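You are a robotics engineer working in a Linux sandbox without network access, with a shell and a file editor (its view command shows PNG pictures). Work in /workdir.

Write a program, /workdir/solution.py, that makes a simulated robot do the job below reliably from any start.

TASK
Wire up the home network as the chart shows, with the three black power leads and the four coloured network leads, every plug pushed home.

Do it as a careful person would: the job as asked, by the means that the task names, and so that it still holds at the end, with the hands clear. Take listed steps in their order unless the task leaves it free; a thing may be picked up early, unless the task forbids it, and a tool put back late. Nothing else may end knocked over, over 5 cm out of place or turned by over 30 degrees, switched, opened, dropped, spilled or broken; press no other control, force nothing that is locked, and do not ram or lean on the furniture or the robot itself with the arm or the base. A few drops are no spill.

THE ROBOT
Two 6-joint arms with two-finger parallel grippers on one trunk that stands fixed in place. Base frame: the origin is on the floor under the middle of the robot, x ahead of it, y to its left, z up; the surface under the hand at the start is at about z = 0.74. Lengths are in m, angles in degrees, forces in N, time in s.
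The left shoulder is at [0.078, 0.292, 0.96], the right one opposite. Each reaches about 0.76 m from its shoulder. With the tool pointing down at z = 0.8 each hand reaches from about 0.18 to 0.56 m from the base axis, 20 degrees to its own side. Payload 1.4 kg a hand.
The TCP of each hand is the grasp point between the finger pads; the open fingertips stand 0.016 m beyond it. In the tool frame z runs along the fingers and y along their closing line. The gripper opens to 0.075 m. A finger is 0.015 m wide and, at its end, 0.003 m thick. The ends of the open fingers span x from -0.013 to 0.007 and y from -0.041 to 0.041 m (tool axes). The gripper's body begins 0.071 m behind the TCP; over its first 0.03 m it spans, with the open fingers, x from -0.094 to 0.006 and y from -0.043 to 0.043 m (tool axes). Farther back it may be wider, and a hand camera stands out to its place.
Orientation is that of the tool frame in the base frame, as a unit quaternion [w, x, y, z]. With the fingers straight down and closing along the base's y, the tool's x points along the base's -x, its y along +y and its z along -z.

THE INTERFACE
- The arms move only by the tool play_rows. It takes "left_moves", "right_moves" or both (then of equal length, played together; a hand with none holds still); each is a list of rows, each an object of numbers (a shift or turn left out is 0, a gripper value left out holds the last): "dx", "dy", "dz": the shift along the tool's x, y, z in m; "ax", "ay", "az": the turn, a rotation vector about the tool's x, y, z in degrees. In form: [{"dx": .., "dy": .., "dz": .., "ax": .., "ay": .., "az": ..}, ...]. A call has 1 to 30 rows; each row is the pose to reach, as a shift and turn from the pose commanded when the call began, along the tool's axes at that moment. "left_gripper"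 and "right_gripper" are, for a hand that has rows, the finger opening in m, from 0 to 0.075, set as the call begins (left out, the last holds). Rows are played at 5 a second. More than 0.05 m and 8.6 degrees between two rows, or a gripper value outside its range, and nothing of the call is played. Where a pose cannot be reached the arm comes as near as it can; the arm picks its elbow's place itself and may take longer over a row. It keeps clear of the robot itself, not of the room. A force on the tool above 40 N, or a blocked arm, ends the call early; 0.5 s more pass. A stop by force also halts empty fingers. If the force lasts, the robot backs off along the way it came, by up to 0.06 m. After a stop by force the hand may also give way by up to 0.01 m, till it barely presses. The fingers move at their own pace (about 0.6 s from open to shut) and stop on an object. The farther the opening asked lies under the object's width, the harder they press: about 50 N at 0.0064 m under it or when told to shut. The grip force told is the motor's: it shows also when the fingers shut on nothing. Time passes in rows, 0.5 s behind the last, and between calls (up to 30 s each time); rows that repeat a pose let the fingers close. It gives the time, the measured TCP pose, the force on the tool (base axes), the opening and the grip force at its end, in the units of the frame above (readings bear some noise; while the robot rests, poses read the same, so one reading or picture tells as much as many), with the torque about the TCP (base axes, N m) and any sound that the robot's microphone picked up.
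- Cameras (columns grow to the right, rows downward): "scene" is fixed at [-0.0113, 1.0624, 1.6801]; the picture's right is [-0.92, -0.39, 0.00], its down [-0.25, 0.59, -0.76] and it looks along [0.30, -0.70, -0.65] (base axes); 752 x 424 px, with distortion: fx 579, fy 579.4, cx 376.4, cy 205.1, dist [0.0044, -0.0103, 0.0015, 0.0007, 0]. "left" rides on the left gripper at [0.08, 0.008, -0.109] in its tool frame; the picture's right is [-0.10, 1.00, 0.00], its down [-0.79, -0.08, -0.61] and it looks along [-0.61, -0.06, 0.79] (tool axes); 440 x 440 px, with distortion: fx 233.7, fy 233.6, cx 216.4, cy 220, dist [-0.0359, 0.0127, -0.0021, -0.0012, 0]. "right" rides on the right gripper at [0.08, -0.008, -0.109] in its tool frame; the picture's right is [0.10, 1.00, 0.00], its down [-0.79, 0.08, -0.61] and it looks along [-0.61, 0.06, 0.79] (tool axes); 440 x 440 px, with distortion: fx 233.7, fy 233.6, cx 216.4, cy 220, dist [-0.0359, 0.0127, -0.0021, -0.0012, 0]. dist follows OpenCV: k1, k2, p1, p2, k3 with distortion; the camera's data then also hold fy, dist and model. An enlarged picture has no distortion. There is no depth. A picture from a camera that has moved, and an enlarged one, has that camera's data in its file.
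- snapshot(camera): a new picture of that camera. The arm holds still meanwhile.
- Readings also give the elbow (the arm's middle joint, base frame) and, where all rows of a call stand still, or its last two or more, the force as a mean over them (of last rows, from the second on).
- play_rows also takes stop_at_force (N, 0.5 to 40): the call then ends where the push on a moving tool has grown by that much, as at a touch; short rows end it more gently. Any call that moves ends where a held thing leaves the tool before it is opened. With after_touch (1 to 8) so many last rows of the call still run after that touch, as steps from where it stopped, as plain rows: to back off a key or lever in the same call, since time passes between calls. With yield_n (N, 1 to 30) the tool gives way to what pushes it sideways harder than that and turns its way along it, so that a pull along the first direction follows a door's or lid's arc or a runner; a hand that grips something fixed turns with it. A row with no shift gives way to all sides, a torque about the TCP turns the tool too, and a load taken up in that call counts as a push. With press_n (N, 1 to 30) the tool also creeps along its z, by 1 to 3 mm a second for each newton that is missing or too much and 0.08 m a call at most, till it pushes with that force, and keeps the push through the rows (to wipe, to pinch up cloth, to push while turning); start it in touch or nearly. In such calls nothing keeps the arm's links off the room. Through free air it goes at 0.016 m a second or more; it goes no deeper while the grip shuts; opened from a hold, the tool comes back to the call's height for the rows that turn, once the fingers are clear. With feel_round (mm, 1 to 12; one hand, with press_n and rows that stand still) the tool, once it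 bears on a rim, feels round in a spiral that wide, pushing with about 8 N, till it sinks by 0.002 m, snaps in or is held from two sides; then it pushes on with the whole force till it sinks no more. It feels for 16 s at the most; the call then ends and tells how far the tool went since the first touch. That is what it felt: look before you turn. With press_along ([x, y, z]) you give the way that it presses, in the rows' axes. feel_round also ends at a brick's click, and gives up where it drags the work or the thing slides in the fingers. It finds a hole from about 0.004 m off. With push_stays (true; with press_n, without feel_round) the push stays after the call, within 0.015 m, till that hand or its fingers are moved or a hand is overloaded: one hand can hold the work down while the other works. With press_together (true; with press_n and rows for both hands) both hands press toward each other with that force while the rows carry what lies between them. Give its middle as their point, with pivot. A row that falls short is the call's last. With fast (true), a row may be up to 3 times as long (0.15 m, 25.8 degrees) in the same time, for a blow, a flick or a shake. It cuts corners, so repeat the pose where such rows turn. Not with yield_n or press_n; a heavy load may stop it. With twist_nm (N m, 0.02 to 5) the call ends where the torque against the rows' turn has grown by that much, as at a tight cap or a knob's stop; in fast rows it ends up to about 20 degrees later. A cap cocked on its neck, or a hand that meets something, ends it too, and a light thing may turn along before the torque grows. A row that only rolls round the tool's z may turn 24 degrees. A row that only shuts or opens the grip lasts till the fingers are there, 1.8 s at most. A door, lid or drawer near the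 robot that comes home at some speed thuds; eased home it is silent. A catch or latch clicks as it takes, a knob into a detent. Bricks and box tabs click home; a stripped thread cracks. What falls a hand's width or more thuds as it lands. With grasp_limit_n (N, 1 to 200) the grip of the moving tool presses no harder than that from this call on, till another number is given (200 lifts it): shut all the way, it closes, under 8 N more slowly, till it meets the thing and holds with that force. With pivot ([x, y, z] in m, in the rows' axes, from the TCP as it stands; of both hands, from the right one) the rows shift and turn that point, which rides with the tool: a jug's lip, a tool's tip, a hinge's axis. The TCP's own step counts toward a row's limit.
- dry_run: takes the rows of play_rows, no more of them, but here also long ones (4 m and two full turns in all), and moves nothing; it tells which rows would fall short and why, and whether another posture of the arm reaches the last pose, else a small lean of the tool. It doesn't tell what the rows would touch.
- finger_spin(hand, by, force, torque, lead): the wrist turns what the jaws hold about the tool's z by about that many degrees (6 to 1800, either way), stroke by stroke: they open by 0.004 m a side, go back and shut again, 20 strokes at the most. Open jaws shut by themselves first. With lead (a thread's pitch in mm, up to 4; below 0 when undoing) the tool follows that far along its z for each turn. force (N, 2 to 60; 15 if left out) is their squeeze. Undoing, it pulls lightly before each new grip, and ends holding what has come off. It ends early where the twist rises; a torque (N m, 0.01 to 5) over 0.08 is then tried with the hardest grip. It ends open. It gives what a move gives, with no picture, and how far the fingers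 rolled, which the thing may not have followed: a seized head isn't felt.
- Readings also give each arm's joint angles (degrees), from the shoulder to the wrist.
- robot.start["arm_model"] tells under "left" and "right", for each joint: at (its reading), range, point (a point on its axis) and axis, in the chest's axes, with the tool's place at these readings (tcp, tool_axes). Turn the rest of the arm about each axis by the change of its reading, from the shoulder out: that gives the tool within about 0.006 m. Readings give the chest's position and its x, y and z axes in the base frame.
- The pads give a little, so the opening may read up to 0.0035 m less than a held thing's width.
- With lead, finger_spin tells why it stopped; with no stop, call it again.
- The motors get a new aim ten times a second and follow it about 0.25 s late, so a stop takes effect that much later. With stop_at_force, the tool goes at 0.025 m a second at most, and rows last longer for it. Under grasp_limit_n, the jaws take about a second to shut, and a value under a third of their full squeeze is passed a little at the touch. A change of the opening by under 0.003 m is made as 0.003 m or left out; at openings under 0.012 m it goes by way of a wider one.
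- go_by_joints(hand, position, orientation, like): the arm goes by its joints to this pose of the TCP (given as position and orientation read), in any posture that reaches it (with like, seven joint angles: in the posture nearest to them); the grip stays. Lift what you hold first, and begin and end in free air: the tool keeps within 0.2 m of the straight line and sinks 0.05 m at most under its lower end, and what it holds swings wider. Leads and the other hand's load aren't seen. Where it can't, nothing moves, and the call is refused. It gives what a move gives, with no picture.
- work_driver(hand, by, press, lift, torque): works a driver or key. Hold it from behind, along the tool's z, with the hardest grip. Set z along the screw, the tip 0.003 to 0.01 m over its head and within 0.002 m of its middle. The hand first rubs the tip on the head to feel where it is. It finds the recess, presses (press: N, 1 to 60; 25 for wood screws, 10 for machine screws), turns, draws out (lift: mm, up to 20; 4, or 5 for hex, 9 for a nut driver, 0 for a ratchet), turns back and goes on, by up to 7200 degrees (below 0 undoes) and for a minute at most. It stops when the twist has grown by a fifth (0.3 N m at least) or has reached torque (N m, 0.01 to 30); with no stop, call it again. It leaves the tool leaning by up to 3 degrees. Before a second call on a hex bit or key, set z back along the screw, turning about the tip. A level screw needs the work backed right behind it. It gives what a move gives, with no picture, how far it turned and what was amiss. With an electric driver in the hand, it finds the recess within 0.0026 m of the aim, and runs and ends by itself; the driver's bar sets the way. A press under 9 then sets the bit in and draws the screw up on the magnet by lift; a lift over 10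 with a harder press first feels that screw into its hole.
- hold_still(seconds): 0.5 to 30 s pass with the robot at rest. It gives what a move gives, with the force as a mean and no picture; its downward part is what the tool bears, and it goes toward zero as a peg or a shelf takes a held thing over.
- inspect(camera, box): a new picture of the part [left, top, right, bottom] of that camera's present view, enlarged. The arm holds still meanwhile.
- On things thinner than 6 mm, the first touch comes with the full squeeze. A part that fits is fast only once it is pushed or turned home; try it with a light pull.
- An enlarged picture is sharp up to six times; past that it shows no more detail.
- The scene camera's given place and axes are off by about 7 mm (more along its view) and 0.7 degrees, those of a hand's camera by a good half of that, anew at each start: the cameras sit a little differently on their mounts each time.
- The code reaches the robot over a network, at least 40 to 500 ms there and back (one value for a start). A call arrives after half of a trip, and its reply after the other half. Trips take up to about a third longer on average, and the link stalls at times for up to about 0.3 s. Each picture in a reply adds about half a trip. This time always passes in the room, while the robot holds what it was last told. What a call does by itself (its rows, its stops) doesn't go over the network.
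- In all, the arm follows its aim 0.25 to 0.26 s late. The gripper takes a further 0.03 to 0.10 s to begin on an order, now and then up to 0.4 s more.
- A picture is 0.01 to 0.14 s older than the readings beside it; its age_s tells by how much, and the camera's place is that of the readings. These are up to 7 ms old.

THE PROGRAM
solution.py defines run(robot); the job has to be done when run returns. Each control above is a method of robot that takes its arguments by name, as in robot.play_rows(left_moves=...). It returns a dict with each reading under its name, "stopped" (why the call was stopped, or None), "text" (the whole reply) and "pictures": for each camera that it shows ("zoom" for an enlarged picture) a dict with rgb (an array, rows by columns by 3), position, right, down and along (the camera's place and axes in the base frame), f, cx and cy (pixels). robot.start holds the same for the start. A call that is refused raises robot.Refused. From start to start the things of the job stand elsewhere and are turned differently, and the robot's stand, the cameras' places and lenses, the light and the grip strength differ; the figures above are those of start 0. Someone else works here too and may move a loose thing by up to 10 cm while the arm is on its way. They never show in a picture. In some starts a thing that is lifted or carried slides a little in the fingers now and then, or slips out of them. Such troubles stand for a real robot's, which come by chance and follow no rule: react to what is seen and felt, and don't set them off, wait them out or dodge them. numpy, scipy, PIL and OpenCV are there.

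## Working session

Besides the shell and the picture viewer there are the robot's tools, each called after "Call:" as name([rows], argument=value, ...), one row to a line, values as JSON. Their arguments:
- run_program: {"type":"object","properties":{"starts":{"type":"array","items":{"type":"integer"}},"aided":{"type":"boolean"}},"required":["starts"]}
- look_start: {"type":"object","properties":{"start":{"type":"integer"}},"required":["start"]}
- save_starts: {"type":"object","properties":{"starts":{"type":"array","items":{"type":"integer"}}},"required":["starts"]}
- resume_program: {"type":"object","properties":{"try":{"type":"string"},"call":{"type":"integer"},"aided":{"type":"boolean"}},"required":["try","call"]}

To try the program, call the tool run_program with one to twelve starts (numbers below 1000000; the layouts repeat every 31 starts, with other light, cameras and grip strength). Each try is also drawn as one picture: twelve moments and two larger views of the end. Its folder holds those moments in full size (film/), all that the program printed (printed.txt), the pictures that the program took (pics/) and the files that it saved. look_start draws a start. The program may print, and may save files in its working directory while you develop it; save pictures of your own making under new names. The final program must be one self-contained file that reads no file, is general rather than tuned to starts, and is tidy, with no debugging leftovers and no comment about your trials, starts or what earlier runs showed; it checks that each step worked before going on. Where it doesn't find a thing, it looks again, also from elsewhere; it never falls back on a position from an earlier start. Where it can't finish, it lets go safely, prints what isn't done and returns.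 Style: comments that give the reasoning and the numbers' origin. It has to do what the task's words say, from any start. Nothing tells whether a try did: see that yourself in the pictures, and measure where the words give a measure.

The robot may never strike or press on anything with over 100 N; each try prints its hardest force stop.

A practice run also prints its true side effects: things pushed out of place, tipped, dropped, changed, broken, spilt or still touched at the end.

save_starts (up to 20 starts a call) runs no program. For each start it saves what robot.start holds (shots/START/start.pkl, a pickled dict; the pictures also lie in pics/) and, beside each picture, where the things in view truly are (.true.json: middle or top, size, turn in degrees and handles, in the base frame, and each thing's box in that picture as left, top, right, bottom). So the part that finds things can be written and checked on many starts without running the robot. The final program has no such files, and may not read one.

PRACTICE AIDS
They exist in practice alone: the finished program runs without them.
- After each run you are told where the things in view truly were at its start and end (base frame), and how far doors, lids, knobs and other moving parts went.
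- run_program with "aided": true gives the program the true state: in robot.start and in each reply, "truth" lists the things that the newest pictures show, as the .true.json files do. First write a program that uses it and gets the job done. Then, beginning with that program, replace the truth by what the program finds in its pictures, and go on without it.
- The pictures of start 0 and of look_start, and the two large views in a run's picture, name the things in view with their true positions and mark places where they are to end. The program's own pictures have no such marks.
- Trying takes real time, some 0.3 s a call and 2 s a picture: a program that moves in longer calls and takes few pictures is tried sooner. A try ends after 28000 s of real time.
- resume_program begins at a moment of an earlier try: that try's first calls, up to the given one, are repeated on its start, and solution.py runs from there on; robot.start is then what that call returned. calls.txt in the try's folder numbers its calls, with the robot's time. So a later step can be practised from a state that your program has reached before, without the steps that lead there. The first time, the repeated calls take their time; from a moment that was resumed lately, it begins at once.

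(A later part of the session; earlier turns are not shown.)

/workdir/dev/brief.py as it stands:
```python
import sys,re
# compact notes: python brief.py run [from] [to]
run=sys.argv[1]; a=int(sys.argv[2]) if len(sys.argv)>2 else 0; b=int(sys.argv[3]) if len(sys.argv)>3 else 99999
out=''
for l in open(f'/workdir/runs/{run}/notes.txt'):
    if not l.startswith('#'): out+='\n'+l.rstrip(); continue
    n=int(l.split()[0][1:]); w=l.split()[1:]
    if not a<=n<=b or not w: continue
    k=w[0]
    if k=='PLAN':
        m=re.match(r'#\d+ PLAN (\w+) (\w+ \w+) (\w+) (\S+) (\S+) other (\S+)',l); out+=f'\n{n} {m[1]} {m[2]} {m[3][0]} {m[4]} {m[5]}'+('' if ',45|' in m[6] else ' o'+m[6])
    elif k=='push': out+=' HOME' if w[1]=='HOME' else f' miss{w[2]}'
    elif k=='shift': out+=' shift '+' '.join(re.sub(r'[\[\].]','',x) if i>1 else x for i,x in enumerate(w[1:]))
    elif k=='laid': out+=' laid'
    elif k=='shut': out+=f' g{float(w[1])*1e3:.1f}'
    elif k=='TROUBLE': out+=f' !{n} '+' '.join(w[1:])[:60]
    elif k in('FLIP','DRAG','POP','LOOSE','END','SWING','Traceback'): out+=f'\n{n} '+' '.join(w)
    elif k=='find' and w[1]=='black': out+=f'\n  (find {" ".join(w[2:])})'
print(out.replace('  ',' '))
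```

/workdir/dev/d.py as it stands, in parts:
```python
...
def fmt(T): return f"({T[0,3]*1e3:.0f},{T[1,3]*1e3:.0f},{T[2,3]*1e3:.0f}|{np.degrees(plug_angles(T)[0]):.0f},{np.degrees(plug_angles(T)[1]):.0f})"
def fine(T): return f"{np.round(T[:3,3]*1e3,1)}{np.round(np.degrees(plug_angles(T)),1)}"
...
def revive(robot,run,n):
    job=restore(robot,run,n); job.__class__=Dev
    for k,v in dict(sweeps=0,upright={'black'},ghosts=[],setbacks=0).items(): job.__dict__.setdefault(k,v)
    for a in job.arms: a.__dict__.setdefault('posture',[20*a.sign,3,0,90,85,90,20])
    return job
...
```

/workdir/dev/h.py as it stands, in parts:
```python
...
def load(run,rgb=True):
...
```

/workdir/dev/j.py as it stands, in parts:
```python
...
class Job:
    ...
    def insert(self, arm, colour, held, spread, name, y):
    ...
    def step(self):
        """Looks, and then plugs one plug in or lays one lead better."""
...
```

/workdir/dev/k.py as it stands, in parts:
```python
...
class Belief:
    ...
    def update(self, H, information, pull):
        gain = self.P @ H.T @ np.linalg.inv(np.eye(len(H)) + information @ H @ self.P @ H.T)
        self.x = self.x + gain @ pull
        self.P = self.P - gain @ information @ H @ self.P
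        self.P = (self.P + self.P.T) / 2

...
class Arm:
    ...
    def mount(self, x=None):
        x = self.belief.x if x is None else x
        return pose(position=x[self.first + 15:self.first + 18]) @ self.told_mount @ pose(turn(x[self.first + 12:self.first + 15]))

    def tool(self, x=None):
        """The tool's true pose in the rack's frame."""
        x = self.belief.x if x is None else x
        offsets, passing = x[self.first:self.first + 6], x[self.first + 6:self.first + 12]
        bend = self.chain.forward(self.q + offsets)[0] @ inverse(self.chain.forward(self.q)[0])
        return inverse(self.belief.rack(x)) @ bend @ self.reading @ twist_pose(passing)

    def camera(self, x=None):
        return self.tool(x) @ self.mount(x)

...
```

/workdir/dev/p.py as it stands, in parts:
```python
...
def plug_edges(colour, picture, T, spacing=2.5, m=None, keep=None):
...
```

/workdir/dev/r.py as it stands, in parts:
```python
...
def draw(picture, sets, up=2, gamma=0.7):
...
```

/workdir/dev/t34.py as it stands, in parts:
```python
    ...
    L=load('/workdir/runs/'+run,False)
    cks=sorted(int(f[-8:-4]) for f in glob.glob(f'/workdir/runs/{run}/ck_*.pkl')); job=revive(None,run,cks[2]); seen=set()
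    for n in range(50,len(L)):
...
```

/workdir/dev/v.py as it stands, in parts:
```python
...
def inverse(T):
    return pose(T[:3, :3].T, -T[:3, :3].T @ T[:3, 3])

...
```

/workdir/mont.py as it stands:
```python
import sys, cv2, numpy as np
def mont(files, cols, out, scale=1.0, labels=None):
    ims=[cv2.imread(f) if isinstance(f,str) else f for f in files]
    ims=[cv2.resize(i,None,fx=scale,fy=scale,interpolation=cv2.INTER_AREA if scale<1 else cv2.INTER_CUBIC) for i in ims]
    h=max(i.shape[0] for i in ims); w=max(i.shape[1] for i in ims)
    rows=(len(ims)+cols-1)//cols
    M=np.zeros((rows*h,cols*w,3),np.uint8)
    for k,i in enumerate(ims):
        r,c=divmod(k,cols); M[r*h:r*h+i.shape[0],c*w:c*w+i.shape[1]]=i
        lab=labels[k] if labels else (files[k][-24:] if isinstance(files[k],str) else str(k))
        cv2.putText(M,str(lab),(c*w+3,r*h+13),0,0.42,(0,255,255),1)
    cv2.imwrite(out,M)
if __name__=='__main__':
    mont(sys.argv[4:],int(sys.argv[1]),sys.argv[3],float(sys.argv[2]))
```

```bash
cd /workdir; for s in 1 3; do echo "== $s"; python dev/brief.py 030_start$s | cut -c1-200; done
```

```text
== 1

89 black backup 5V l 0.0 (-56,-69,6|-23,0) o(-78,-119,6|-25,0) g10.9 HOME
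128 black switch 5V r 0.0 (-75,-121,6|-30,0) g10.9 HOME
170 black backup 9V l 0.0 (-38,70,6|-9,-1) o(-32,124,6|-7,-0) g10.9 HOME
 (find [(1.41), (1.52)] 0.26)
216 black modem 9V l 0.0 (-33,123,6|-3,1) g10.9 HOME
263 yellow router LAN2 l 0.16 (-75,129,6|-5,-4) o(-95,52,6|-9,0) g12.8 HOME
305 yellow switch 1 l 0.0 (-43,3,9|-24,-2) g12.8 miss32 miss32 miss32 miss32 !410 the plug won't go into switch 1
440 yellow switch 1 l 0.0 (-79,-0,7|-25,-0) g13.1 miss32 miss32 miss32 miss32 !543 the plug won't go into switch 1
573 yellow switch 1 l 0.0 (-100,-4,7|-28,-1) g12.8 miss32 miss32 miss32 miss32 !677 the plug won't go into switch 1
707 yellow switch 1 l 0.0 (-117,-9,7|-36,1) g13.1 miss32 miss32 miss32 miss32 !805 the plug won't go into switch 1
835 yellow switch 1 l 0.0 (-120,7,7|-35,2) g12.8 miss32 miss32 miss32 miss32 !933 the plug won't go into switch 1
963 yellow switch 1 l 0.5 (-119,3,7|-35,1) g12.8 miss32 HOME
1037 black router 12V l 0.71 (-81,202,8|-4,4) o(-89,151,7|-9,-0) shift 0.09 left -123 204 18 001 -160 209 18 g1.0 !1047 the fingers didn't shut on the cable
1077 black router 12V l 0.7 (-81,201,7|-6,3) o(-88,152,6|-7,1) g10.9 HOME
1119 black backup 12V l 0.0 (-75,146,6|-27,0) g10.9 HOME
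1172 green switch 3 r 0.0 (-52,-323,5|12,-0) o(-43,-378,6|11,-0) g12.8 HOME
1214 Traceback (most recent call last):
 File "/workdir/dev/d.py", line 59, in run
  else: job.work()
     ~~~~~~~~^^
 File "/workdir/dev/j.py", line 582, in work
  self.survey(); self.show("checkpoint") #DEV
          ~~~~~~~~~^^^^^^^^^^^^^^
 File "/workdir/dev/d.py", line 31, in show
  if kind=='checkpoint' and s.robot.n>LIMIT: raise RuntimeError('too long')
                        ^^^^^^^^^^^^^^^^^^^^^^^^^^^^^^
RuntimeError: too long

1214 END 9 1633 178
== 3

88 blue switch 2 r 0.0 (-31,-196,5|3,0) o(-28,-250,5|3,-0) g13.0 HOME
131 blue wall LOFT r 0.0 (-101,-256,6|-47,-4) g13.6 HOME
177 black backup 9V l 0.0 (-58,64,6|17,-1) o(-77,119,6|12,0) g10.9 HOME
216 black modem 9V l 0.0 (-75,119,7|11,2) g10.9 HOME
265 black backup 5V r 0.0 (-36,-98,7|-23,1) o(-60,-147,6|-22,0) g10.9 HOME
316 black switch 5V r 0.0 (-56,-149,7|-28,0) g10.9 HOME
364 green switch 3 r 0.01 (-98,-222,6|6,0) o(-94,-282,6|4,-0) g12.7 !401 stopped in row 3 (right hand): the arm was blocked; the comm
427 green wall STUDY r 3.16 (-73,-304,8|5,1) o(-100,-220,6|24,-0) shift 0.22 right -143 -311 18 011 -110 -265 18 g3.1 laid
450 green wall STUDY r 3.09 (-101,-184,8|72,5) o(-35,-269,6|-2,-0) shift 0.16 right -122 -242 18 004 -132 -255 18 g3.1 laid
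472 green switch 3 r 3.84 (-90,-322,7|-47,2) o(-70,-244,6|17,-0) shift 1.02 right -225 -220 19 084 -222 -233 19 g3.4 laid
494 green switch 3 r 2.0 (-92,-248,6|34,1) o(-62,-303,6|-25,-1) shift 1.07 right -231 -230 19 097 -229 -301 19 g3.1 laid
517 green switch 3 r 2.26 (-55,-283,7|-6,-5) o(-101,-240,6|63,-18) shift 0.41 right -172 -277 29 03 -175 -262 18 g2.8 laid
540 green wall STUDY r 2.0 (-89,-249,6|42,-3) o(-177,-249,13|178,4) g12.7 !580 stopped in row 3 (right hand): the arm was blocked; the comm
610 green switch 3 r 2.02 (-18,-245,6|-17,2) o(-54,-258,7|9,-5) g12.7 miss32 miss32 !688 stopped in row 3 (right hand): the arm was blocked; the comm
718 green switch 3 r 2.0 (-57,-224,7|-2,2) o(-57,-268,8|6,-3) g12.7 miss32 !755 stopped in row 1 (right hand): the arm was blocked; the comm
785 green switch 3 r 2.0 (-77,-222,7|14,3) o(-63,-260,7|20,-11) g12.7 !826 stopped in row 3 (right hand): the arm was blocked; the comm
856 green wall STUDY r 2.0 (-66,-260,6|20,-13) o(-77,-226,6|13,-0) g13.0 !895 stopped in row 3 (right hand): the arm was blocked (hand on 
925 green switch 3 r 2.31 (-31,-200,6|7,-1) o(-60,-262,8|5,-5) g12.7 !963 stopped in row 3 (right hand): the arm was blocked (hand on 
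993 green switch 3 r 2.0 (-39,-222,6|-3,1) o(-58,-270,9|3,-5) g13.0 !1031 stopped in row 3 (right hand): the arm was blocked; the comm
1058 END 6 1466 218
```

```bash
cd /workdir; for s in 0 2 4 7 8 10 11 12 13 14; do echo "== $s"; python dev/brief.py 030_start$s | grep -E 'shift|!|miss|find|POP|LOOSE' | cut -c1-200; done
```

```text
== 0
537 red router WAN l 0.0 (-35,346,6|-20,-1) o(-18,398,6|-19,-1) g12.9 !571 stopped in row 1 (left hand): the arm was blocked; the comma
 (find [(1.45)] 0.1)
733 black backup 9V N inf (-9,106,6|6,-0) shift 0.41 left -86 121 18 017 -132 155 18 g2.1 laid
 (find [(1.47)] 0.2)
== 2
185 blue switch 2 r 0.0 (-128,-190,6|21,-0) o(-112,-241,6|20,-0) g12.9 !219 stopped in row 3 (right hand): the arm was blocked; the comm
 (find [(1.33), (1.41)] 0.19)
385 blue wall LOFT r 0.0 (-77,-270,7|-45,1) g12.8 miss20 HOME
626 black router 12V l 1.23 (-26,240,8|-6,4) o(-41,188,6|-11,-0) shift 0.29 left -131 255 18 022 -137 202 18 g1.9 laid
 (find [(1.57)] 0.26)
== 4
 (find [(1.64), (1.39)] 0.24)
537 yellow router LAN2 l 0.0 (-103,20,5|25,-1) o(-79,-20,6|27,-0) g12.6 miss28 HOME
599 yellow switch 1 N inf (-90,-9,6|-49,-0) shift 0.23 left -118 24 18 00 -140 14 18 g2.7 laid
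625 yellow switch 1 N inf (-102,-18,6|-57,-1) shift 0.25 left -126 19 18 001 -140 7 18 g2.9 laid
652 yellow switch 1 N inf (-108,-26,6|-60,0) shift 0.25 left -130 13 18 00 -140 -1 18 g2.7 laid
769 black backup 5V r 2.8 (-42,-95,6|-28,-0) shift 0.36 right -139 -58 18 025 -146 -70 18 g3.2 laid
== 7
 (find [(1.59), (1.54), (1.59)] 0.24)
274 blue wall LOFT r 0.74 (-134,-104,6|5,-2) o(-141,-50,6|4,1) shift 0.75 right -244 -115 18 025 -136 -124 18 g2.8 laid
631 black backup 12V l 2.97 (-75,89,6|-42,1) shift 0.46 left -135 143 18 014 -132 167 18 g2.2 laid
652 black backup 12V l 2.6 (-105,86,7|-88,-8) shift 0.51 left -133 166 33 021 -200 112 18 g2.5 laid
 (find [(1.42)] 0.12)
674 black backup 12V N inf (-212,76,6|-147,-4) shift 0.62 left -170 135 47 024 -200 116 18 g2.5 laid
 (find [(1.57)] 0.26)
== 8
174 yellow router LAN2 l 0.0 (-69,34,7|8,1) o(-60,-20,6|10,-1) g12.8 miss28 miss28 HOME
617 blue wall LOFT r 0.24 (-68,-261,6|-40,1) g13.0 miss20 HOME
726 black backup 9V N inf (-18,92,7|-17,2) shift 0.43 left -92 121 18 014 -132 165 18 g1.8 laid
 (find [(1.55)] 0.29)
== 10
88 blue switch 2 r 0.0 (-51,-193,5|9,0) o(-43,-248,6|8,0) g13.0 !122 stopped in row 3 (right hand): the arm was blocked; the comm
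323 yellow router LAN2 l 0.0 (-56,108,4|-12,-10) o(-96,3,6|-29,0) g13.0 miss28 !380 stopped in row 3 (left hand): the arm was blocked; the comma
580 black router 12V l 0.6 (-44,223,7|-19,-0) o(-65,172,7|-21,2) shift 0.34 left -102 243 19 019 -196 207 19 g1.6 laid
 (find [(1.48)] 0.23)
830 green wall STUDY r 0.0 (-130,-328,7|-70,2) g13.0 miss24 HOME
== 11
133 blue wall LOFT r 0.01 (-101,-253,7|-43,0) g13.0 !167 stopped in row 3 (right hand): the arm was blocked; the comm
340 black backup 5V r 0.6 (-40,-95,7|-4,1) o(-46,-147,6|-11,0) shift 0.33 right -143 -82 18 022 -148 -72 18 g1.9 laid
359 black switch 5V r 1.81 (-47,-145,6|-4,-2) o(-51,-89,6|-16,-17) shift 0.17 right -104 -142 18 004 -148 -106 18 g1.9 laid
707 black backup 9V l 2.81 (-90,65,7|-37,-1) shift 0.56 left -146 151 24 027 -136 174 18 g0.0 !719 the fingers didn't shut on the cable
 (find [(1.31)] 0.27)
748 black backup 9V l 1.82 (-90,64,7|-43,1) shift 0.59 left -138 162 18 029 -145 178 18 g1.6 laid
 (find [(0.67)] 0.08)
 (find [(0.67)] 0.06)
881 green switch 3 N inf (-13,-271,6|-24,-0) shift 0.27 right -86 -240 18 014 -119 -227 18 g3.6 laid
== 12
 (find [(1.6), (1.58), (1.37)] 0.18)
350 yellow router LAN2 l 0.0 (-37,8,6|7,-0) o(-37,-44,6|7,0) g12.8 miss32 HOME
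631 green switch 3 r 15.89 (-36,-308,6|-13,0) o(-41,-359,6|-9,0) shift 0.57 right -175 -281 18 042 -169 -303 18 g3.4 laid
654 green switch 3 r 2.0 (-74,-375,8|-57,5) o(-34,-324,8|-14,3) shift 0.24 right -98 -340 18 00 -120 -244 18 g2.3 laid
674 green switch 3 r 5.02 (-83,-303,6|-21,-1) o(-84,-224,6|30,-0) shift 0.4 right -181 -259 18 025 -186 -238 18 g3.8 laid
695 green wall STUDY r 4.33 (-100,-196,9|46,-9) o(-85,-268,6|-20,-0) shift 0.19 right -134 -233 21 006 -123 -265 18 g2.8 laid
718 green switch 3 r 3.62 (-70,-267,7|-1,-7) o(-179,-273,8|-172,-1) shift 0.69 right -208 -271 18 061 -213 -247 18 g2.2 !729 stopped in row 5 (right hand): the held thing left the tool;
759 green switch 3 r 0.28 (-75,-252,6|-16,-0) o(-72,-269,8|-1,-0) !770 stopped in row 3 (right hand): the force on the tool changed
800 green wall STUDY r 0.32 (-69,-269,5|-2,-5) o(-77,-250,6|-14,1) !811 stopped in row 3 (right hand): the force on the tool changed
879 green wall STUDY N inf (-21,-197,8|44,3) shift 0.34 right -69 -242 19 022 -105 -245 19 g3.4 laid
902 green wall STUDY r 0.0 (-26,-243,5|13,-4) g13.1 !922 the green plug has slid too far in the fingers
952 green wall STUDY r 0.0 (-51,-278,4|-23,-7) g13.0 !987 stopped in row 3 (right hand): the arm was blocked; the comm
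1017 green wall STUDY r 0.0 (-37,-278,4|-17,-9) g13.1 !1052 stopped in row 3 (right hand): the arm was blocked (hand on 
== 13
129 blue wall LOFT r 0.0 (-76,-267,7|-44,1) g12.9 miss20 HOME
280 yellow router LAN2 l 0.0 (-52,22,6|-7,-1) o(-62,-16,6|2,0) g12.7 miss20 HOME
715 black backup 12V l 2.87 (-48,83,6|-27,-0) shift 0.55 left -148 144 18 029 -145 175 18 g2.1 laid
 (find [(1.55)] 0.3)
== 14
126 yellow switch 1 N inf (-87,-20,6|-49,-1) shift 0.25 left -116 13 18 003 -120 3 18 g2.6 laid
145 yellow switch 1 N inf (-77,-20,6|-45,0) shift 0.22 left -109 11 18 00 -120 2 18 g2.6 laid
 (find [(1.62), (1.49), (0.86)] 3.97)
346 blue switch 2 N inf (-13,-198,8|10,0) shift 1.98 right -131 -217 19 046 -168 -227 19 g3.3 laid
 (find [(1.56), (1.52)] 0.25)
634 black backup 9V N inf (-15,103,6|-15,-1) shift 0.4 left -93 124 18 016 -132 157 18 g1.5 laid
752 black switch 5V r 23.74 (-32,-130,6|-7,-0) shift 0.3 right -112 -115 18 014 -192 -78 18 g2.2 laid
 (find [(0.96)] 0.16)
```

```bash
cd /workdir; for s in 0 2 10 11; do echo "== $s"; grep -B7 -A0 'blocked' runs/030_start$s/notes.txt | grep -E 'plug|push|TROUBLE|shut' | cut -c1-170; done; echo; sed -n '/^#305 PLAN/,/^#410/p' runs/030_start1/notes.txt | cut -c1-170; grep -h push runs/030_*/notes.txt | awk '{print $3,$4}' | sort | uniq -c;  grep -h push runs/027_*/notes.txt | awk '{print $3,$4}' | sort | uniq -c
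```

```text
== 0
#540   plug [-35.1 346.5   6.1][-19.9  -0.8   0. ] hand [  1.8   2.6 -87.4][-0.9 -0.1  0.2] 0.95
#543   plug [-35.  346.1   6. ][-19.9  -0.6   0. ] hand [  0.1   0.7 -36.1][ 0.1  0.1 -0. ] 0.95
#550 shut 0.0129 [ 1.   0.5 -0. ] [-1.7 -0.8  1.3]
#553   plug [-117.5  170.7   70.5][ -0.1 -23.7   0.2] hand [0.9 0.2 0.6][0.7 7.4 0. ] 0.77
#571 TROUBLE stopped in row 1 (left hand): the arm was blocked; the commanded pose is now the measured 
== 2
#188   plug [-128.4 -189.3    6. ][20.9 -0.6  0.7] hand [ -0.5   3.6 -86. ][ 0.6 -0.4  1. ] 0.97
#191   plug [-128.2 -189.2    6. ][20.8 -0.5  0.4] hand [ -2.1   1.3 -37.4][-0.3 -0.3  0.5] 0.97
#198 shut 0.0129 [1.2 0.6 0.4] [-0.7 -1.1  0.4]
#201   plug [-116.7 -174.3   69. ][ -1.1 -23.5  -0.4] hand [0.4 0.  1.9][-0.8  7.5  0.4] 0.69
#219 TROUBLE stopped in row 3 (right hand): the arm was blocked; the commanded pose is now the measured
== 10
#91   plug [ -51.2 -192.8    5.8][ 9.  -0.8  0.9] hand [ -0.3   1.  -87.9][ 0.4 -0.6  0.6] 0.97
#94   plug [ -50.9 -193.1    5.7][ 8.9 -0.6  0.5] hand [ -0.7   1.1 -38.6][-0.  -0.4  0.6] 0.97
#101 shut 0.013 [-0.6 -0.1 -0.2] [-0.1  0.2  1. ]
#104   plug [-115.5 -175.1   68.7][ -0.8 -21.9  -0.2] hand [2.7 0.2 1.3][-0.7  9.2  0.3] 0.66
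#122 TROUBLE stopped in row 3 (right hand): the arm was blocked; the commanded pose is now the measured
#326   plug [-55.8 107.7   5.7][-12.8  -6.1   0.1] hand [ 17.7   0.1 -84. ][-0.7  4.8  0.7] 0.98
#329   plug [-55.6 107.8   5.8][-12.9  -5.9  -0.2] hand [  1.6  -1.  -37.2][ 0.2 -0.1 -0.4] 0.97
#337 shut 0.013 [ 1. -0. -0.] [ 0.6 -0.3  0.7]
#340   plug [-117.4   91.6   71.6][  0.2 -29.7  -0.2] hand [-0.4  0.2  0.1][-0.   1.  -0.5] 0.77
#357 push failed 28 [[-7.8, -0.2, 0.0], [-6.8, 0.1, 0.1]] [-3.5, 0.3, 0.9] [-22.6  -0.3   2.9]
#361   plug [-116.1   88.3   69. ][  0.2 -30.5  -1. ] hand [-0.2  0.2 -0.1][-0.2  1.  -0.5] 0.75
#380 TROUBLE stopped in row 3 (left hand): the arm was blocked; the commanded pose is now the measured 
== 11
#136   plug [-101.  -253.9    6.1][-42.4  -0.6   0.7] hand [  2.5   3.4 -85.8][ 0.5 -0.4  1.2] 0.98
#139   plug [-101.  -254.3    6.3][-42.6  -0.6   0.5] hand [ -3.3  -4.3 -37.5][ 0.3 -0.9 -0.1] 0.95
#146 shut 0.013 [-0.4  0.7  0.1] [ 0.4 -0.1  0.5]
#149   plug [-116.9 -312.7   71.7][ -0.9 -25.7  -0.6] hand [1.7 0.  1.2][-0.2  5.7 -0.1] 0.81
#167 TROUBLE stopped in row 3 (right hand): the arm was blocked; the commanded pose is now the measured

#305 PLAN yellow switch 1 left 0.0 (-43,3,9|-24,-2) other (0,90,45|0,-0)
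#308   plug [-42.2   2.2   6.7][-24.6  -1.    2.2] hand [  4.7  -1.9 -90.1][-1.   1.6  2.1] 0.94
#311   plug [-42.    2.4   6.7][-24.7  -0.8   2.7] hand [ -2.2   2.1 -36.9][-0.1 -0.1  2.9] 0.93
#311 grasp 0.0 0.028 0.0 0.0
#319 shut 0.0128 [ 0.7 -0.5  0.4] [-2.   0.3  0.8]
#322   plug [-118.   -58.    73.1][  0.1 -30.3   0.1] hand [-0.2  0.1 -0.3][0.  0.5 0.2] 0.84
#340 push failed 32 [[-7.1, 1.5, -0.0], [-6.1, 1.8, 0.1]] [-0.6, 4.0, 0.8] [-25.4  -1.8   1.3]
#344   plug [-119.7  -62.2   68.3][  0.2 -30.7  -0.3] hand [ 0.2  0.1 -0.5][0.1 0.4 0.1] 0.84
#362 push failed 32 [[-6.7, 1.1, -0.3], [-5.6, 1.6, -0.4]] [0.1, 4.3, 1.4] [-24.   -3.3   6.1]
#366   plug [-116.5  -61.7   66.3][  0.3 -30.7  -0.7] hand [ 0.5  0.1 -0.6][0.1 0.4 0.1] 0.84
#380 push failed 32 [[-6.8, 1.0, -1.0], [-5.5, 1.3, -0.9]] [0.5, 3.8, 0.4] [-23.8  -2.8   3.2]
#384   plug [-116.4  -63.2   71. ][  0.2 -30.7  -0.7] hand [ 0.8  0.1 -0.8][ 0.1  0.4 -0. ] 0.85
#404 push failed 32 [[-6.3, 0.6, 2.4], [-4.9, 1.5, 2.5]] [0.9, 3.7, 3.7] [-27.1  -0.2   2.3]
#410 TROUBLE the plug won't go into switch 1
     16 HOME 16
     91 HOME 20
     39 HOME 24
      9 HOME 28
      4 failed 20
      1 failed 24
      4 failed 28
     25 failed 32
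      1 HOME 12
     20 HOME 16
     62 HOME 20
     24 HOME 24
      2 HOME 28
      3 failed 12
      1 failed 24
      1 failed 28
      2 failed 32
```

```bash
cd /workdir; rm -f tmp/a.png; python mont.py 3 1 tmp/a.png runs/030_start0/plug_0553.jpg runs/030_start2/plug_0201.jpg runs/030_start10/plug_0104.jpg runs/030_start11/plug_0149.jpg runs/030_start1/plug_0322.jpg runs/030_start10/plug_0340.jpg; grep -h -A1 'shut' runs/027_start{18,25,27,5}/notes.txt | grep 'plug \[' | awk '{print $NF}' | tr '\n' ' '; echo; grep -h -A1 'shut' runs/030_start{0,2,10,13}/notes.txt | grep 'plug \[' | awk '{print $NF}' | tr '\n' ' '
```

```text
0.92 0.92 0.96 0.97 1.0 0.97 0.83 0.78 0.81 1.0 0.83 0.96 0.39 0.93 0.92 0.94 0.92 0.92 0.91 1.0 0.98 0.84 0.93 1.0 0.97 0.84 0.9 0.79 0.93 0.83 1.0 1.0 0.88 0.79 0.79 0.98 0.92 0.97 0.71 0.43 0.62 0.92 0.92 0.89 0.91 0.97 0.97 0.9 0.87 0.81 0.95 0.93 0.93 0.97 0.96 1.0 0.91 0.9 0.81 0.93 
0.87 0.86 1.0 0.95 0.88 0.78 1.0 1.0 0.81 0.9 0.77 0.82 0.83 1.0 1.0 0.97 1.0 0.69 0.96 1.0 0.84 0.81 0.79 0.82 0.81 0.85 0.96 1.0 0.83 0.81 0.66 1.0 1.0 0.99 0.81 0.77 0.83 0.8 0.77 0.84 0.97 1.0 0.77 0.78 0.86 0.78 0.86 0.87 0.93 0.99 0.88 0.89 0.96 0.88 0.82 0.79 0.81 0.78 0.98 0.95 
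```

View /workdir/tmp/a.png

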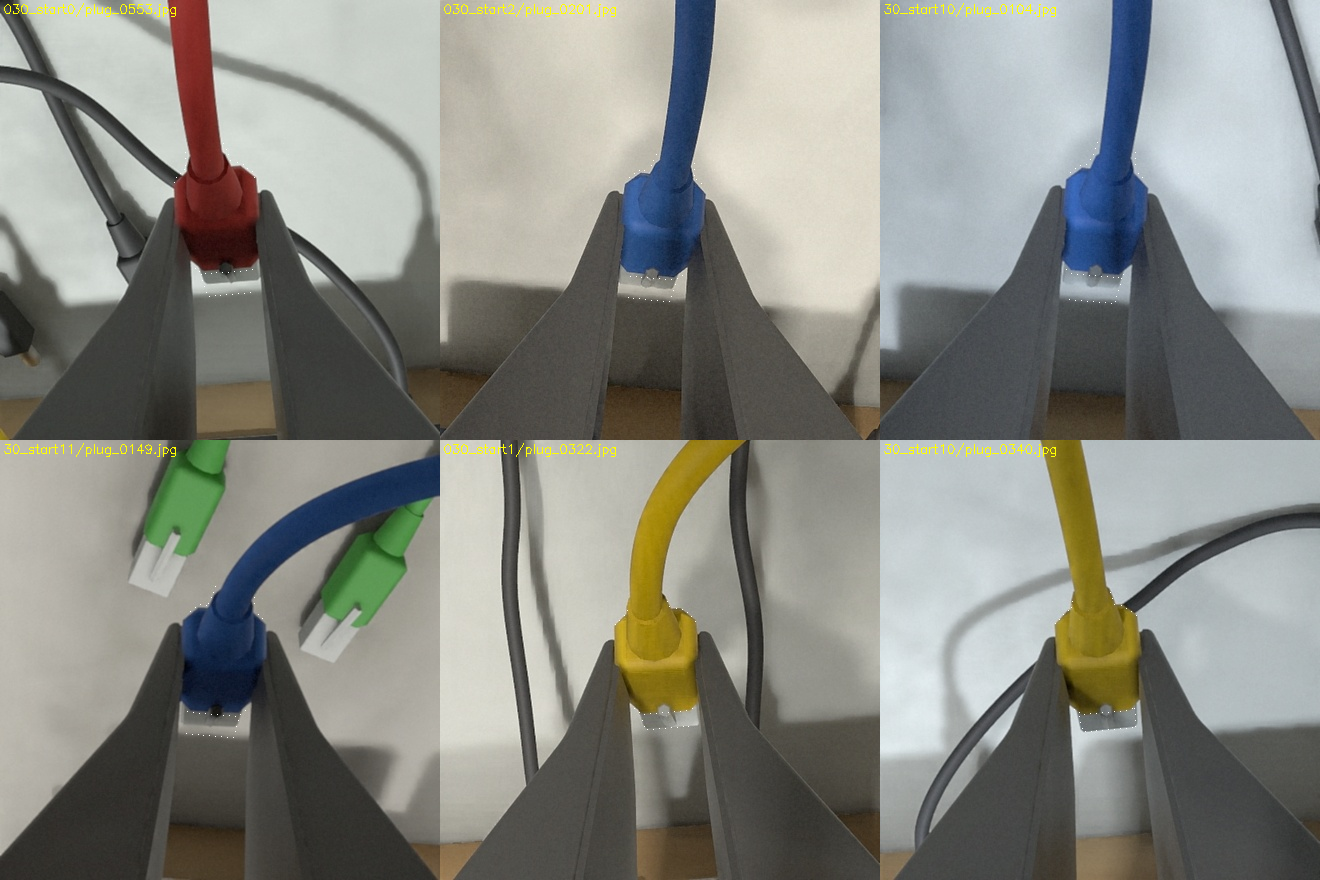

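```bash
cd /workdir/dev; cat > t36.py <<'E'
import sys
from d import *
from h import load
run,ck,a,b=sys.argv[1],int(sys.argv[2]),int(sys.argv[3]),int(sys.argv[4])
L=load('/workdir/runs/'+run,False); side=sys.argv[5]
for n in range(a,b):
    name,kw,r=L[n]
    if name=='play_rows':
        row=kw[side+'_moves'][-1]
        print(n,len(kw[side+'_moves']),np.round([row[k]*1e3 for k in('dx','dy','dz')],1),np.round([row[k] for k in('ax','ay','az')],1),np.round(np.array(r[side+'_position'])*1e3,1),r[side+'_force'],np.round(Rotation.from_quat(np.roll(r[side+'_orientation'],-1)).as_euler('ZYX',degrees=True),1),r.get('heard') or '')
    else: print(n,name,[p['file'] for p in r['pictures'].values()])
print(r[side+'_joint angles'] if side+'_joint angles' in r else '')
E
python t36.py 030_start1 0 322 341 left
```

```text
322 inspect ['366_zoom.png']
323 8 [-91.2 -73.6  45.6] [ -1.2 -30.2   1.2] [465.1 -60.1 796.4] [-1.7, 2.1, -0.5] [ 179.    33.1 -179. ] 
324 snapshot ['368_left.png']
325 inspect ['369_zoom.png']
326 2 [-0.8  1.2 -0.5] [ 0.1 -0.2  0.2] [464.2 -57.2 793.6] [1.7, -1.9, -0.8] [ 178.5   32.9 -179.5] 
327 2 [-2.  -0.4 -1.6] [ 0.2 -0.4 -0. ] [463.9 -56.8 796. ] [2.9, -2.2, -1.0] [ 178.6   33.3 -179.2] 
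328 2 [-1.4 -0.6 -0.2] [ 0.1 -0.2 -0. ] [463.6 -56.9 796.7] [2.3, -2.9, -0.6] [ 178.5   33.3 -179.1] 
329 2 [-1.3 -0.5  0.2] [-0.  -0.2 -0.1] [466.4 -58.7 799.8] [-1.9, 2.1, -1.1] [ 178.8   33.7 -178.7] 
330 2 [1.1 0.6 0.8] [-0.2  0.1  0.1] [465.6 -57.9 798.2] [0.5, -0.7, 1.3] [ 178.6   33.5 -179. ] 
331 2 [0.2 0.1 0.3] [-0. -0.  0.] [465.1 -58.1 798. ] [-0.9, 1.0, 0.4] [ 178.4   33.5 -179.1] 
332 3 [-6.1  0.7  4.5] [-0.1 -0.  -0.2] [470.8 -57.5 797.6] [-3.9, 2.3, 0.2] [ 178.2   33.3 -179.4] 
333 3 [-13.7  -1.    3. ] [ 0.1 -2.4 -1. ] [472.2 -56.8 798. ] [-8.1, 3.7, 1.0] [ 178.1   32.8 -179.3] 
334 3 [-14.8  -0.9   3.9] [ 0.  -2.4 -1. ] [473.8 -55.9 798.1] [-12.4, 2.6, 1.6] [ 177.8   32.4 -179.5] 
335 3 [-13.   -1.    2.8] [ 0.  -2.4 -1.1] [474.9 -55.6 798.3] [-13.3, 0.4, 2.1] [ 177.4   32.2 -179.8] 
336 3 [-12.9  -1.    2.9] [ 0.  -2.4 -1.1] [476.2 -55.  798.3] [-18.6, 3.8, 3.1] [177.2  31.8 179.9] 
337 3 [-12.9  -1.1   3. ] [ 0.  -2.4 -1.2] [477.3 -54.7 798.2] [-22.0, 4.1, 3.4] [177.4  31.6 180. ] 
338 3 [-12.1  -0.9   2.5] [-0.1 -2.4 -1.2] [478.6 -53.9 798.8] [-18.1, -3.2, 2.2] [ 177.6   31.3 -179.6] 
339 3 [-12.   -1.    2.6] [-0.1 -2.3 -1.2] [479.8 -53.6 799.1] [-26.9, 3.6, 1.0] [ 177.7   31.2 -179.5] 
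340 3 [-12.1  -1.2   2.7] [-0.  -2.4 -1.3] [480.6 -53.3 799.5] [-25.4, -1.8, 1.3] [ 177.7   31.1 -179.7] 
[43.2, 56.3, 0.0, 64.7, 34.3, 109.5, 36.5]
```

```bash
cd /workdir; rm -f tmp/a.png; ls runs/030_start1/pics | sed -n '1,3p' >/dev/null; python - <<'E'
import sys; sys.path.insert(0,'/workdir/dev')
from h import load
L=load('/workdir/runs/030_start1',False)
for n in list(range(322,410))+list(range(963,1030)):
    name,kw,r=L[n]
    if name!='play_rows' and n<1000: print(n,name,[p['file'] for p in r['pictures'].values()])
E
sed -n '/^#963 PLAN/,/^#1037/p' runs/030_start1/notes.txt | cut -c1-170;  python mont.py 2 1.4 tmp/a.png runs/030_start1/pics/368_left.png runs/030_start1/pics/369_zoom.png
```

```text
322 inspect ['366_zoom.png']
324 snapshot ['368_left.png']
325 inspect ['369_zoom.png']
344 inspect ['389_zoom.png']
346 snapshot ['391_left.png']
347 inspect ['392_zoom.png']
366 inspect ['412_zoom.png']
368 snapshot ['414_left.png']
369 inspect ['415_zoom.png']
384 inspect ['431_zoom.png']
386 snapshot ['433_left.png']
387 inspect ['434_zoom.png']
963 inspect ['1027_zoom.png']
965 snapshot ['1029_left.png']
966 inspect ['1030_zoom.png']
968 snapshot ['1032_left.png']
969 inspect ['1033_zoom.png']
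980 inspect ['1044_zoom.png']
982 snapshot ['1046_left.png']
983 inspect ['1047_zoom.png']
#963 PLAN yellow switch 1 left 0.5 (-119,3,7|-35,1) other (0,90,45|0,-0)
#966   plug [-119.7    2.6    8.2][-34.7  -0.9  15.5] hand [ -1.7 -13.  -88.2][-0.6 -1.4  7.4] 0.86
#969   plug [-119.9    2.8    8.6][-34.8  -0.9  15.5] hand [  0.   -2.3 -37.4][ 0.2 -0.4  6.1] 0.86
#969 grasp 1.0 0.028 0.0 0.0
#977 shut 0.0128 [ 0.4 -0.7 -0.2] [-0.4  1.3  0.5]
#980   plug [-117.3  -59.7   68.9][  0.2 -30.5   0.4] hand [-0.3  0.2  0.1][0.2 0.5 0.1] 0.84
#997 push failed 32 [[-7.0, 1.2, 1.8], [-5.6, 2.0, 1.4]] [0.4, 4.3, 1.9] [-29.7   2.3   2.6]
#1001   plug [-115.2  -61.2   69.6][  0.4 -30.7  -0.4] hand [ 0.   0.1 -0. ][0.1 0.6 0. ] 0.84
#1013 push HOME 20 [[-0.0, 2.9, 0.0], [2.0, 3.3, 0.1]] [8.7, 4.1, 1.1] [-20.2   5.2   1. ]
#1037   plug [-80.8 202.3   7.5][-3.8  4.5  0.2] hand [ 11.9   1.6 -74.4][-4.2 29.4  2.2] 0.8
```

View /workdir/tmp/a.png

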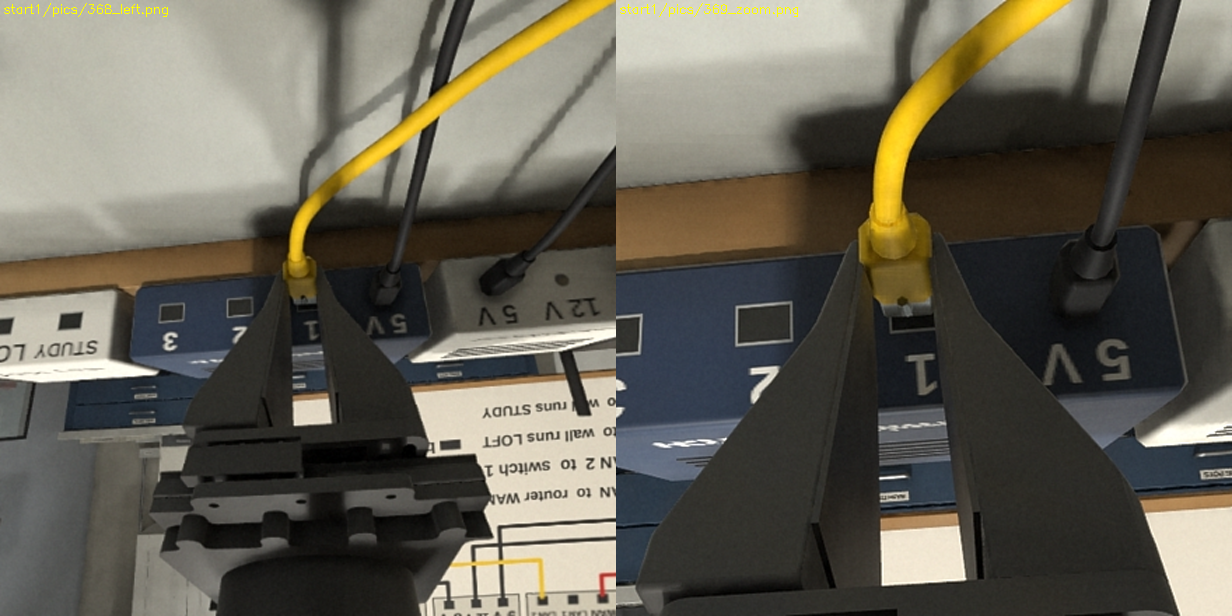

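```bash
cd /workdir/dev; cat > replay.py <<'E'
from d import *
from h import load
import h, k as K, d as D
class Replay(Logged):
    Refused=KeyError
    def __init__(s,run,n):
        s.__dict__.update(L=load('/workdir/runs/'+run,False),n=n,run=run); s.start=s.fix(s.L[0][2])
    def fix(s,r):
        for c,p in (r.get('pictures') or {}).items():
            if p['file']: p['rgb']=cv2.imread(f"/workdir/runs/{s.run}/pics/{p['file']}")[...,::-1].copy()
        return r
    def __getattr__(s,name):
        def call(**kw):
            s.n+=1; nm,kw0,r=s.L[s.n]
            assert nm==name,(s.n,nm,name)
            return s.fix(r)
        return call
class Quiet(Dev):
    def note(s,*w): print(f'#{s.robot.n}',*[fmt(x) if isinstance(x,np.ndarray) and x.shape==(4,4) else x for x in w])
    def show(s,*a): pass
def replay(run,n):
    have=sorted(int(f[-8:-4]) for f in glob.glob(f'/workdir/runs/{run}/ck_*')); n=max(x for x in have if x<=n)
    r=Replay(run,n); job=revive(r,run,n); job.__class__=Quiet; return job
E
cat > t37.py <<'E'
from replay import *
job=replay('030_start1',305); K.DEBUG=True
old=Job.push
def push(s,arm,held,port,nose):
    print('before',fine(arm.tool()@held), 'passing',s.belief.x[arm.first+6:arm.first+12]*1e3,'offs',np.degrees(s.belief.x[arm.first:arm.first+6]),'mount',s.belief.x[arm.first+12:arm.first+18]*1e3)
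    z=arm.last; T=inverse(arm.camera()); P=inverse(arm.mount())@held
    im=cv2.resize(z.rgb,None,fx=1,fy=1)
    cv2.imwrite(f'/workdir/tmp/x{s.robot.n}.png',draw(z,[(RACK,T,(255,0,0)),(plug_edges('yellow',z,P,4),P,(0,255,255))],3)[350:950,350:1000,::-1])
    return old(s,arm,held,port,nose)
Job.push=push
oz=Arm.zoom
def zoom(s,*a):
    s.last=oz(s,*a); return s.last
Arm.zoom=zoom
try: job.step()
except Trouble as e: print(e)
E
rm -f ../tmp/x*.png; python t37.py; cd ..; rm -f tmp/a.png; python mont.py 2 1 tmp/a.png tmp/x*.png
```

```text
   observe hits 181 share 0.87 surprise 2.7 [ 0.29  0.01 -0.08] [-0.  -0.1 -0. ] True
#305   latch 3 2 0.95
#305 PLAN yellow switch 1 left 0.0 (-43,3,9|-24,-2) other (0,90,45|0,-0)
   observe hits 222 share 0.87 surprise 8.3 [-0.16 -0.35 -0.11] [-1.4  0.6  0.3] True
   observe hits 183 share 0.86 surprise 4.0 [-0.03 -0.   -0.03] [-0.1 -0.5 -1.1] True
#311 grasp 0.0 0.028 0.0 0.0
#319 shut 0.0128 [ 0.7 -0.5  0.4] [-2.   0.3  0.8]
   observe hits 196 share 0.76 surprise 6.2 [-0.31 -0.04 -0.09] [-1.5  0.4 -0.6] True
before [ -15.8 -138.    43.5][ 0.4 -0.3 -0.1] passing [-1.87  2.86  0.46 -0.25  1.26  0.55] offs [ 0.09  0.49  0.48 -0.5   2.32  2.05] mount [-0.53  2.91  7.41  1.    0.05 -1.93]
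#340 push failed 32 [[-7.1, 1.5, -0.0], [-6.1, 1.8, 0.1]] [-0.6, 4.0, 0.8] [-25.4  -1.8   1.3]
   observe hits 187 share 0.73 surprise 5.0 [-0.26 -0.08 -0.09] [-1.3  0.5 -0.6] True
before [ -15.1 -135.3   45.7][ 0.2 -0.  -0.1] passing [-2.13  2.49  0.2  -0.15  1.15  0.61] offs [ 0.07  0.5   0.49 -0.5   2.29  2.02] mount [-0.59  3.18  7.34  1.02  0.01 -1.93]
#362 push failed 32 [[-6.7, 1.1, -0.3], [-5.6, 1.6, -0.4]] [0.1, 4.3, 1.4] [-24.   -3.3   6.1]
   observe hits 200 share 0.75 surprise 3.5 [-0.24 -0.04 -0.08] [-0.9  0.5 -0.6] True
before [ -22.3 -131.7   48.4][-0.1 -0.2  0.2] passing [-1.71  2.41  0.51 -0.1   0.79  0.62] offs [ 0.06  0.51  0.49 -0.5   2.28  2.  ] mount [-0.63  3.39  7.28  1.03 -0.02 -1.93]
#380 push failed 32 [[-6.8, 1.0, -1.0], [-5.5, 1.3, -0.9]] [0.5, 3.8, 0.4] [-23.8  -2.8   3.2]
   observe hits 197 share 0.76 surprise 3.3 [-0.22 -0.05 -0.07] [-1.1  0.3 -0.4] True
before [ -19.5 -133.6   43.1][ 0.2 -0.1  0. ] passing [-1.64  2.16  0.29 -0.15  0.95  0.36] offs [ 0.04  0.51  0.49 -0.5   2.26  1.98] mount [-0.66  3.58  7.23  1.03 -0.05 -1.93]
#404 push failed 32 [[-6.3, 0.6, 2.4], [-4.9, 1.5, 2.5]] [0.9, 3.7, 3.7] [-27.1  -0.2   2.3]
the plug won't go into switch 1
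```

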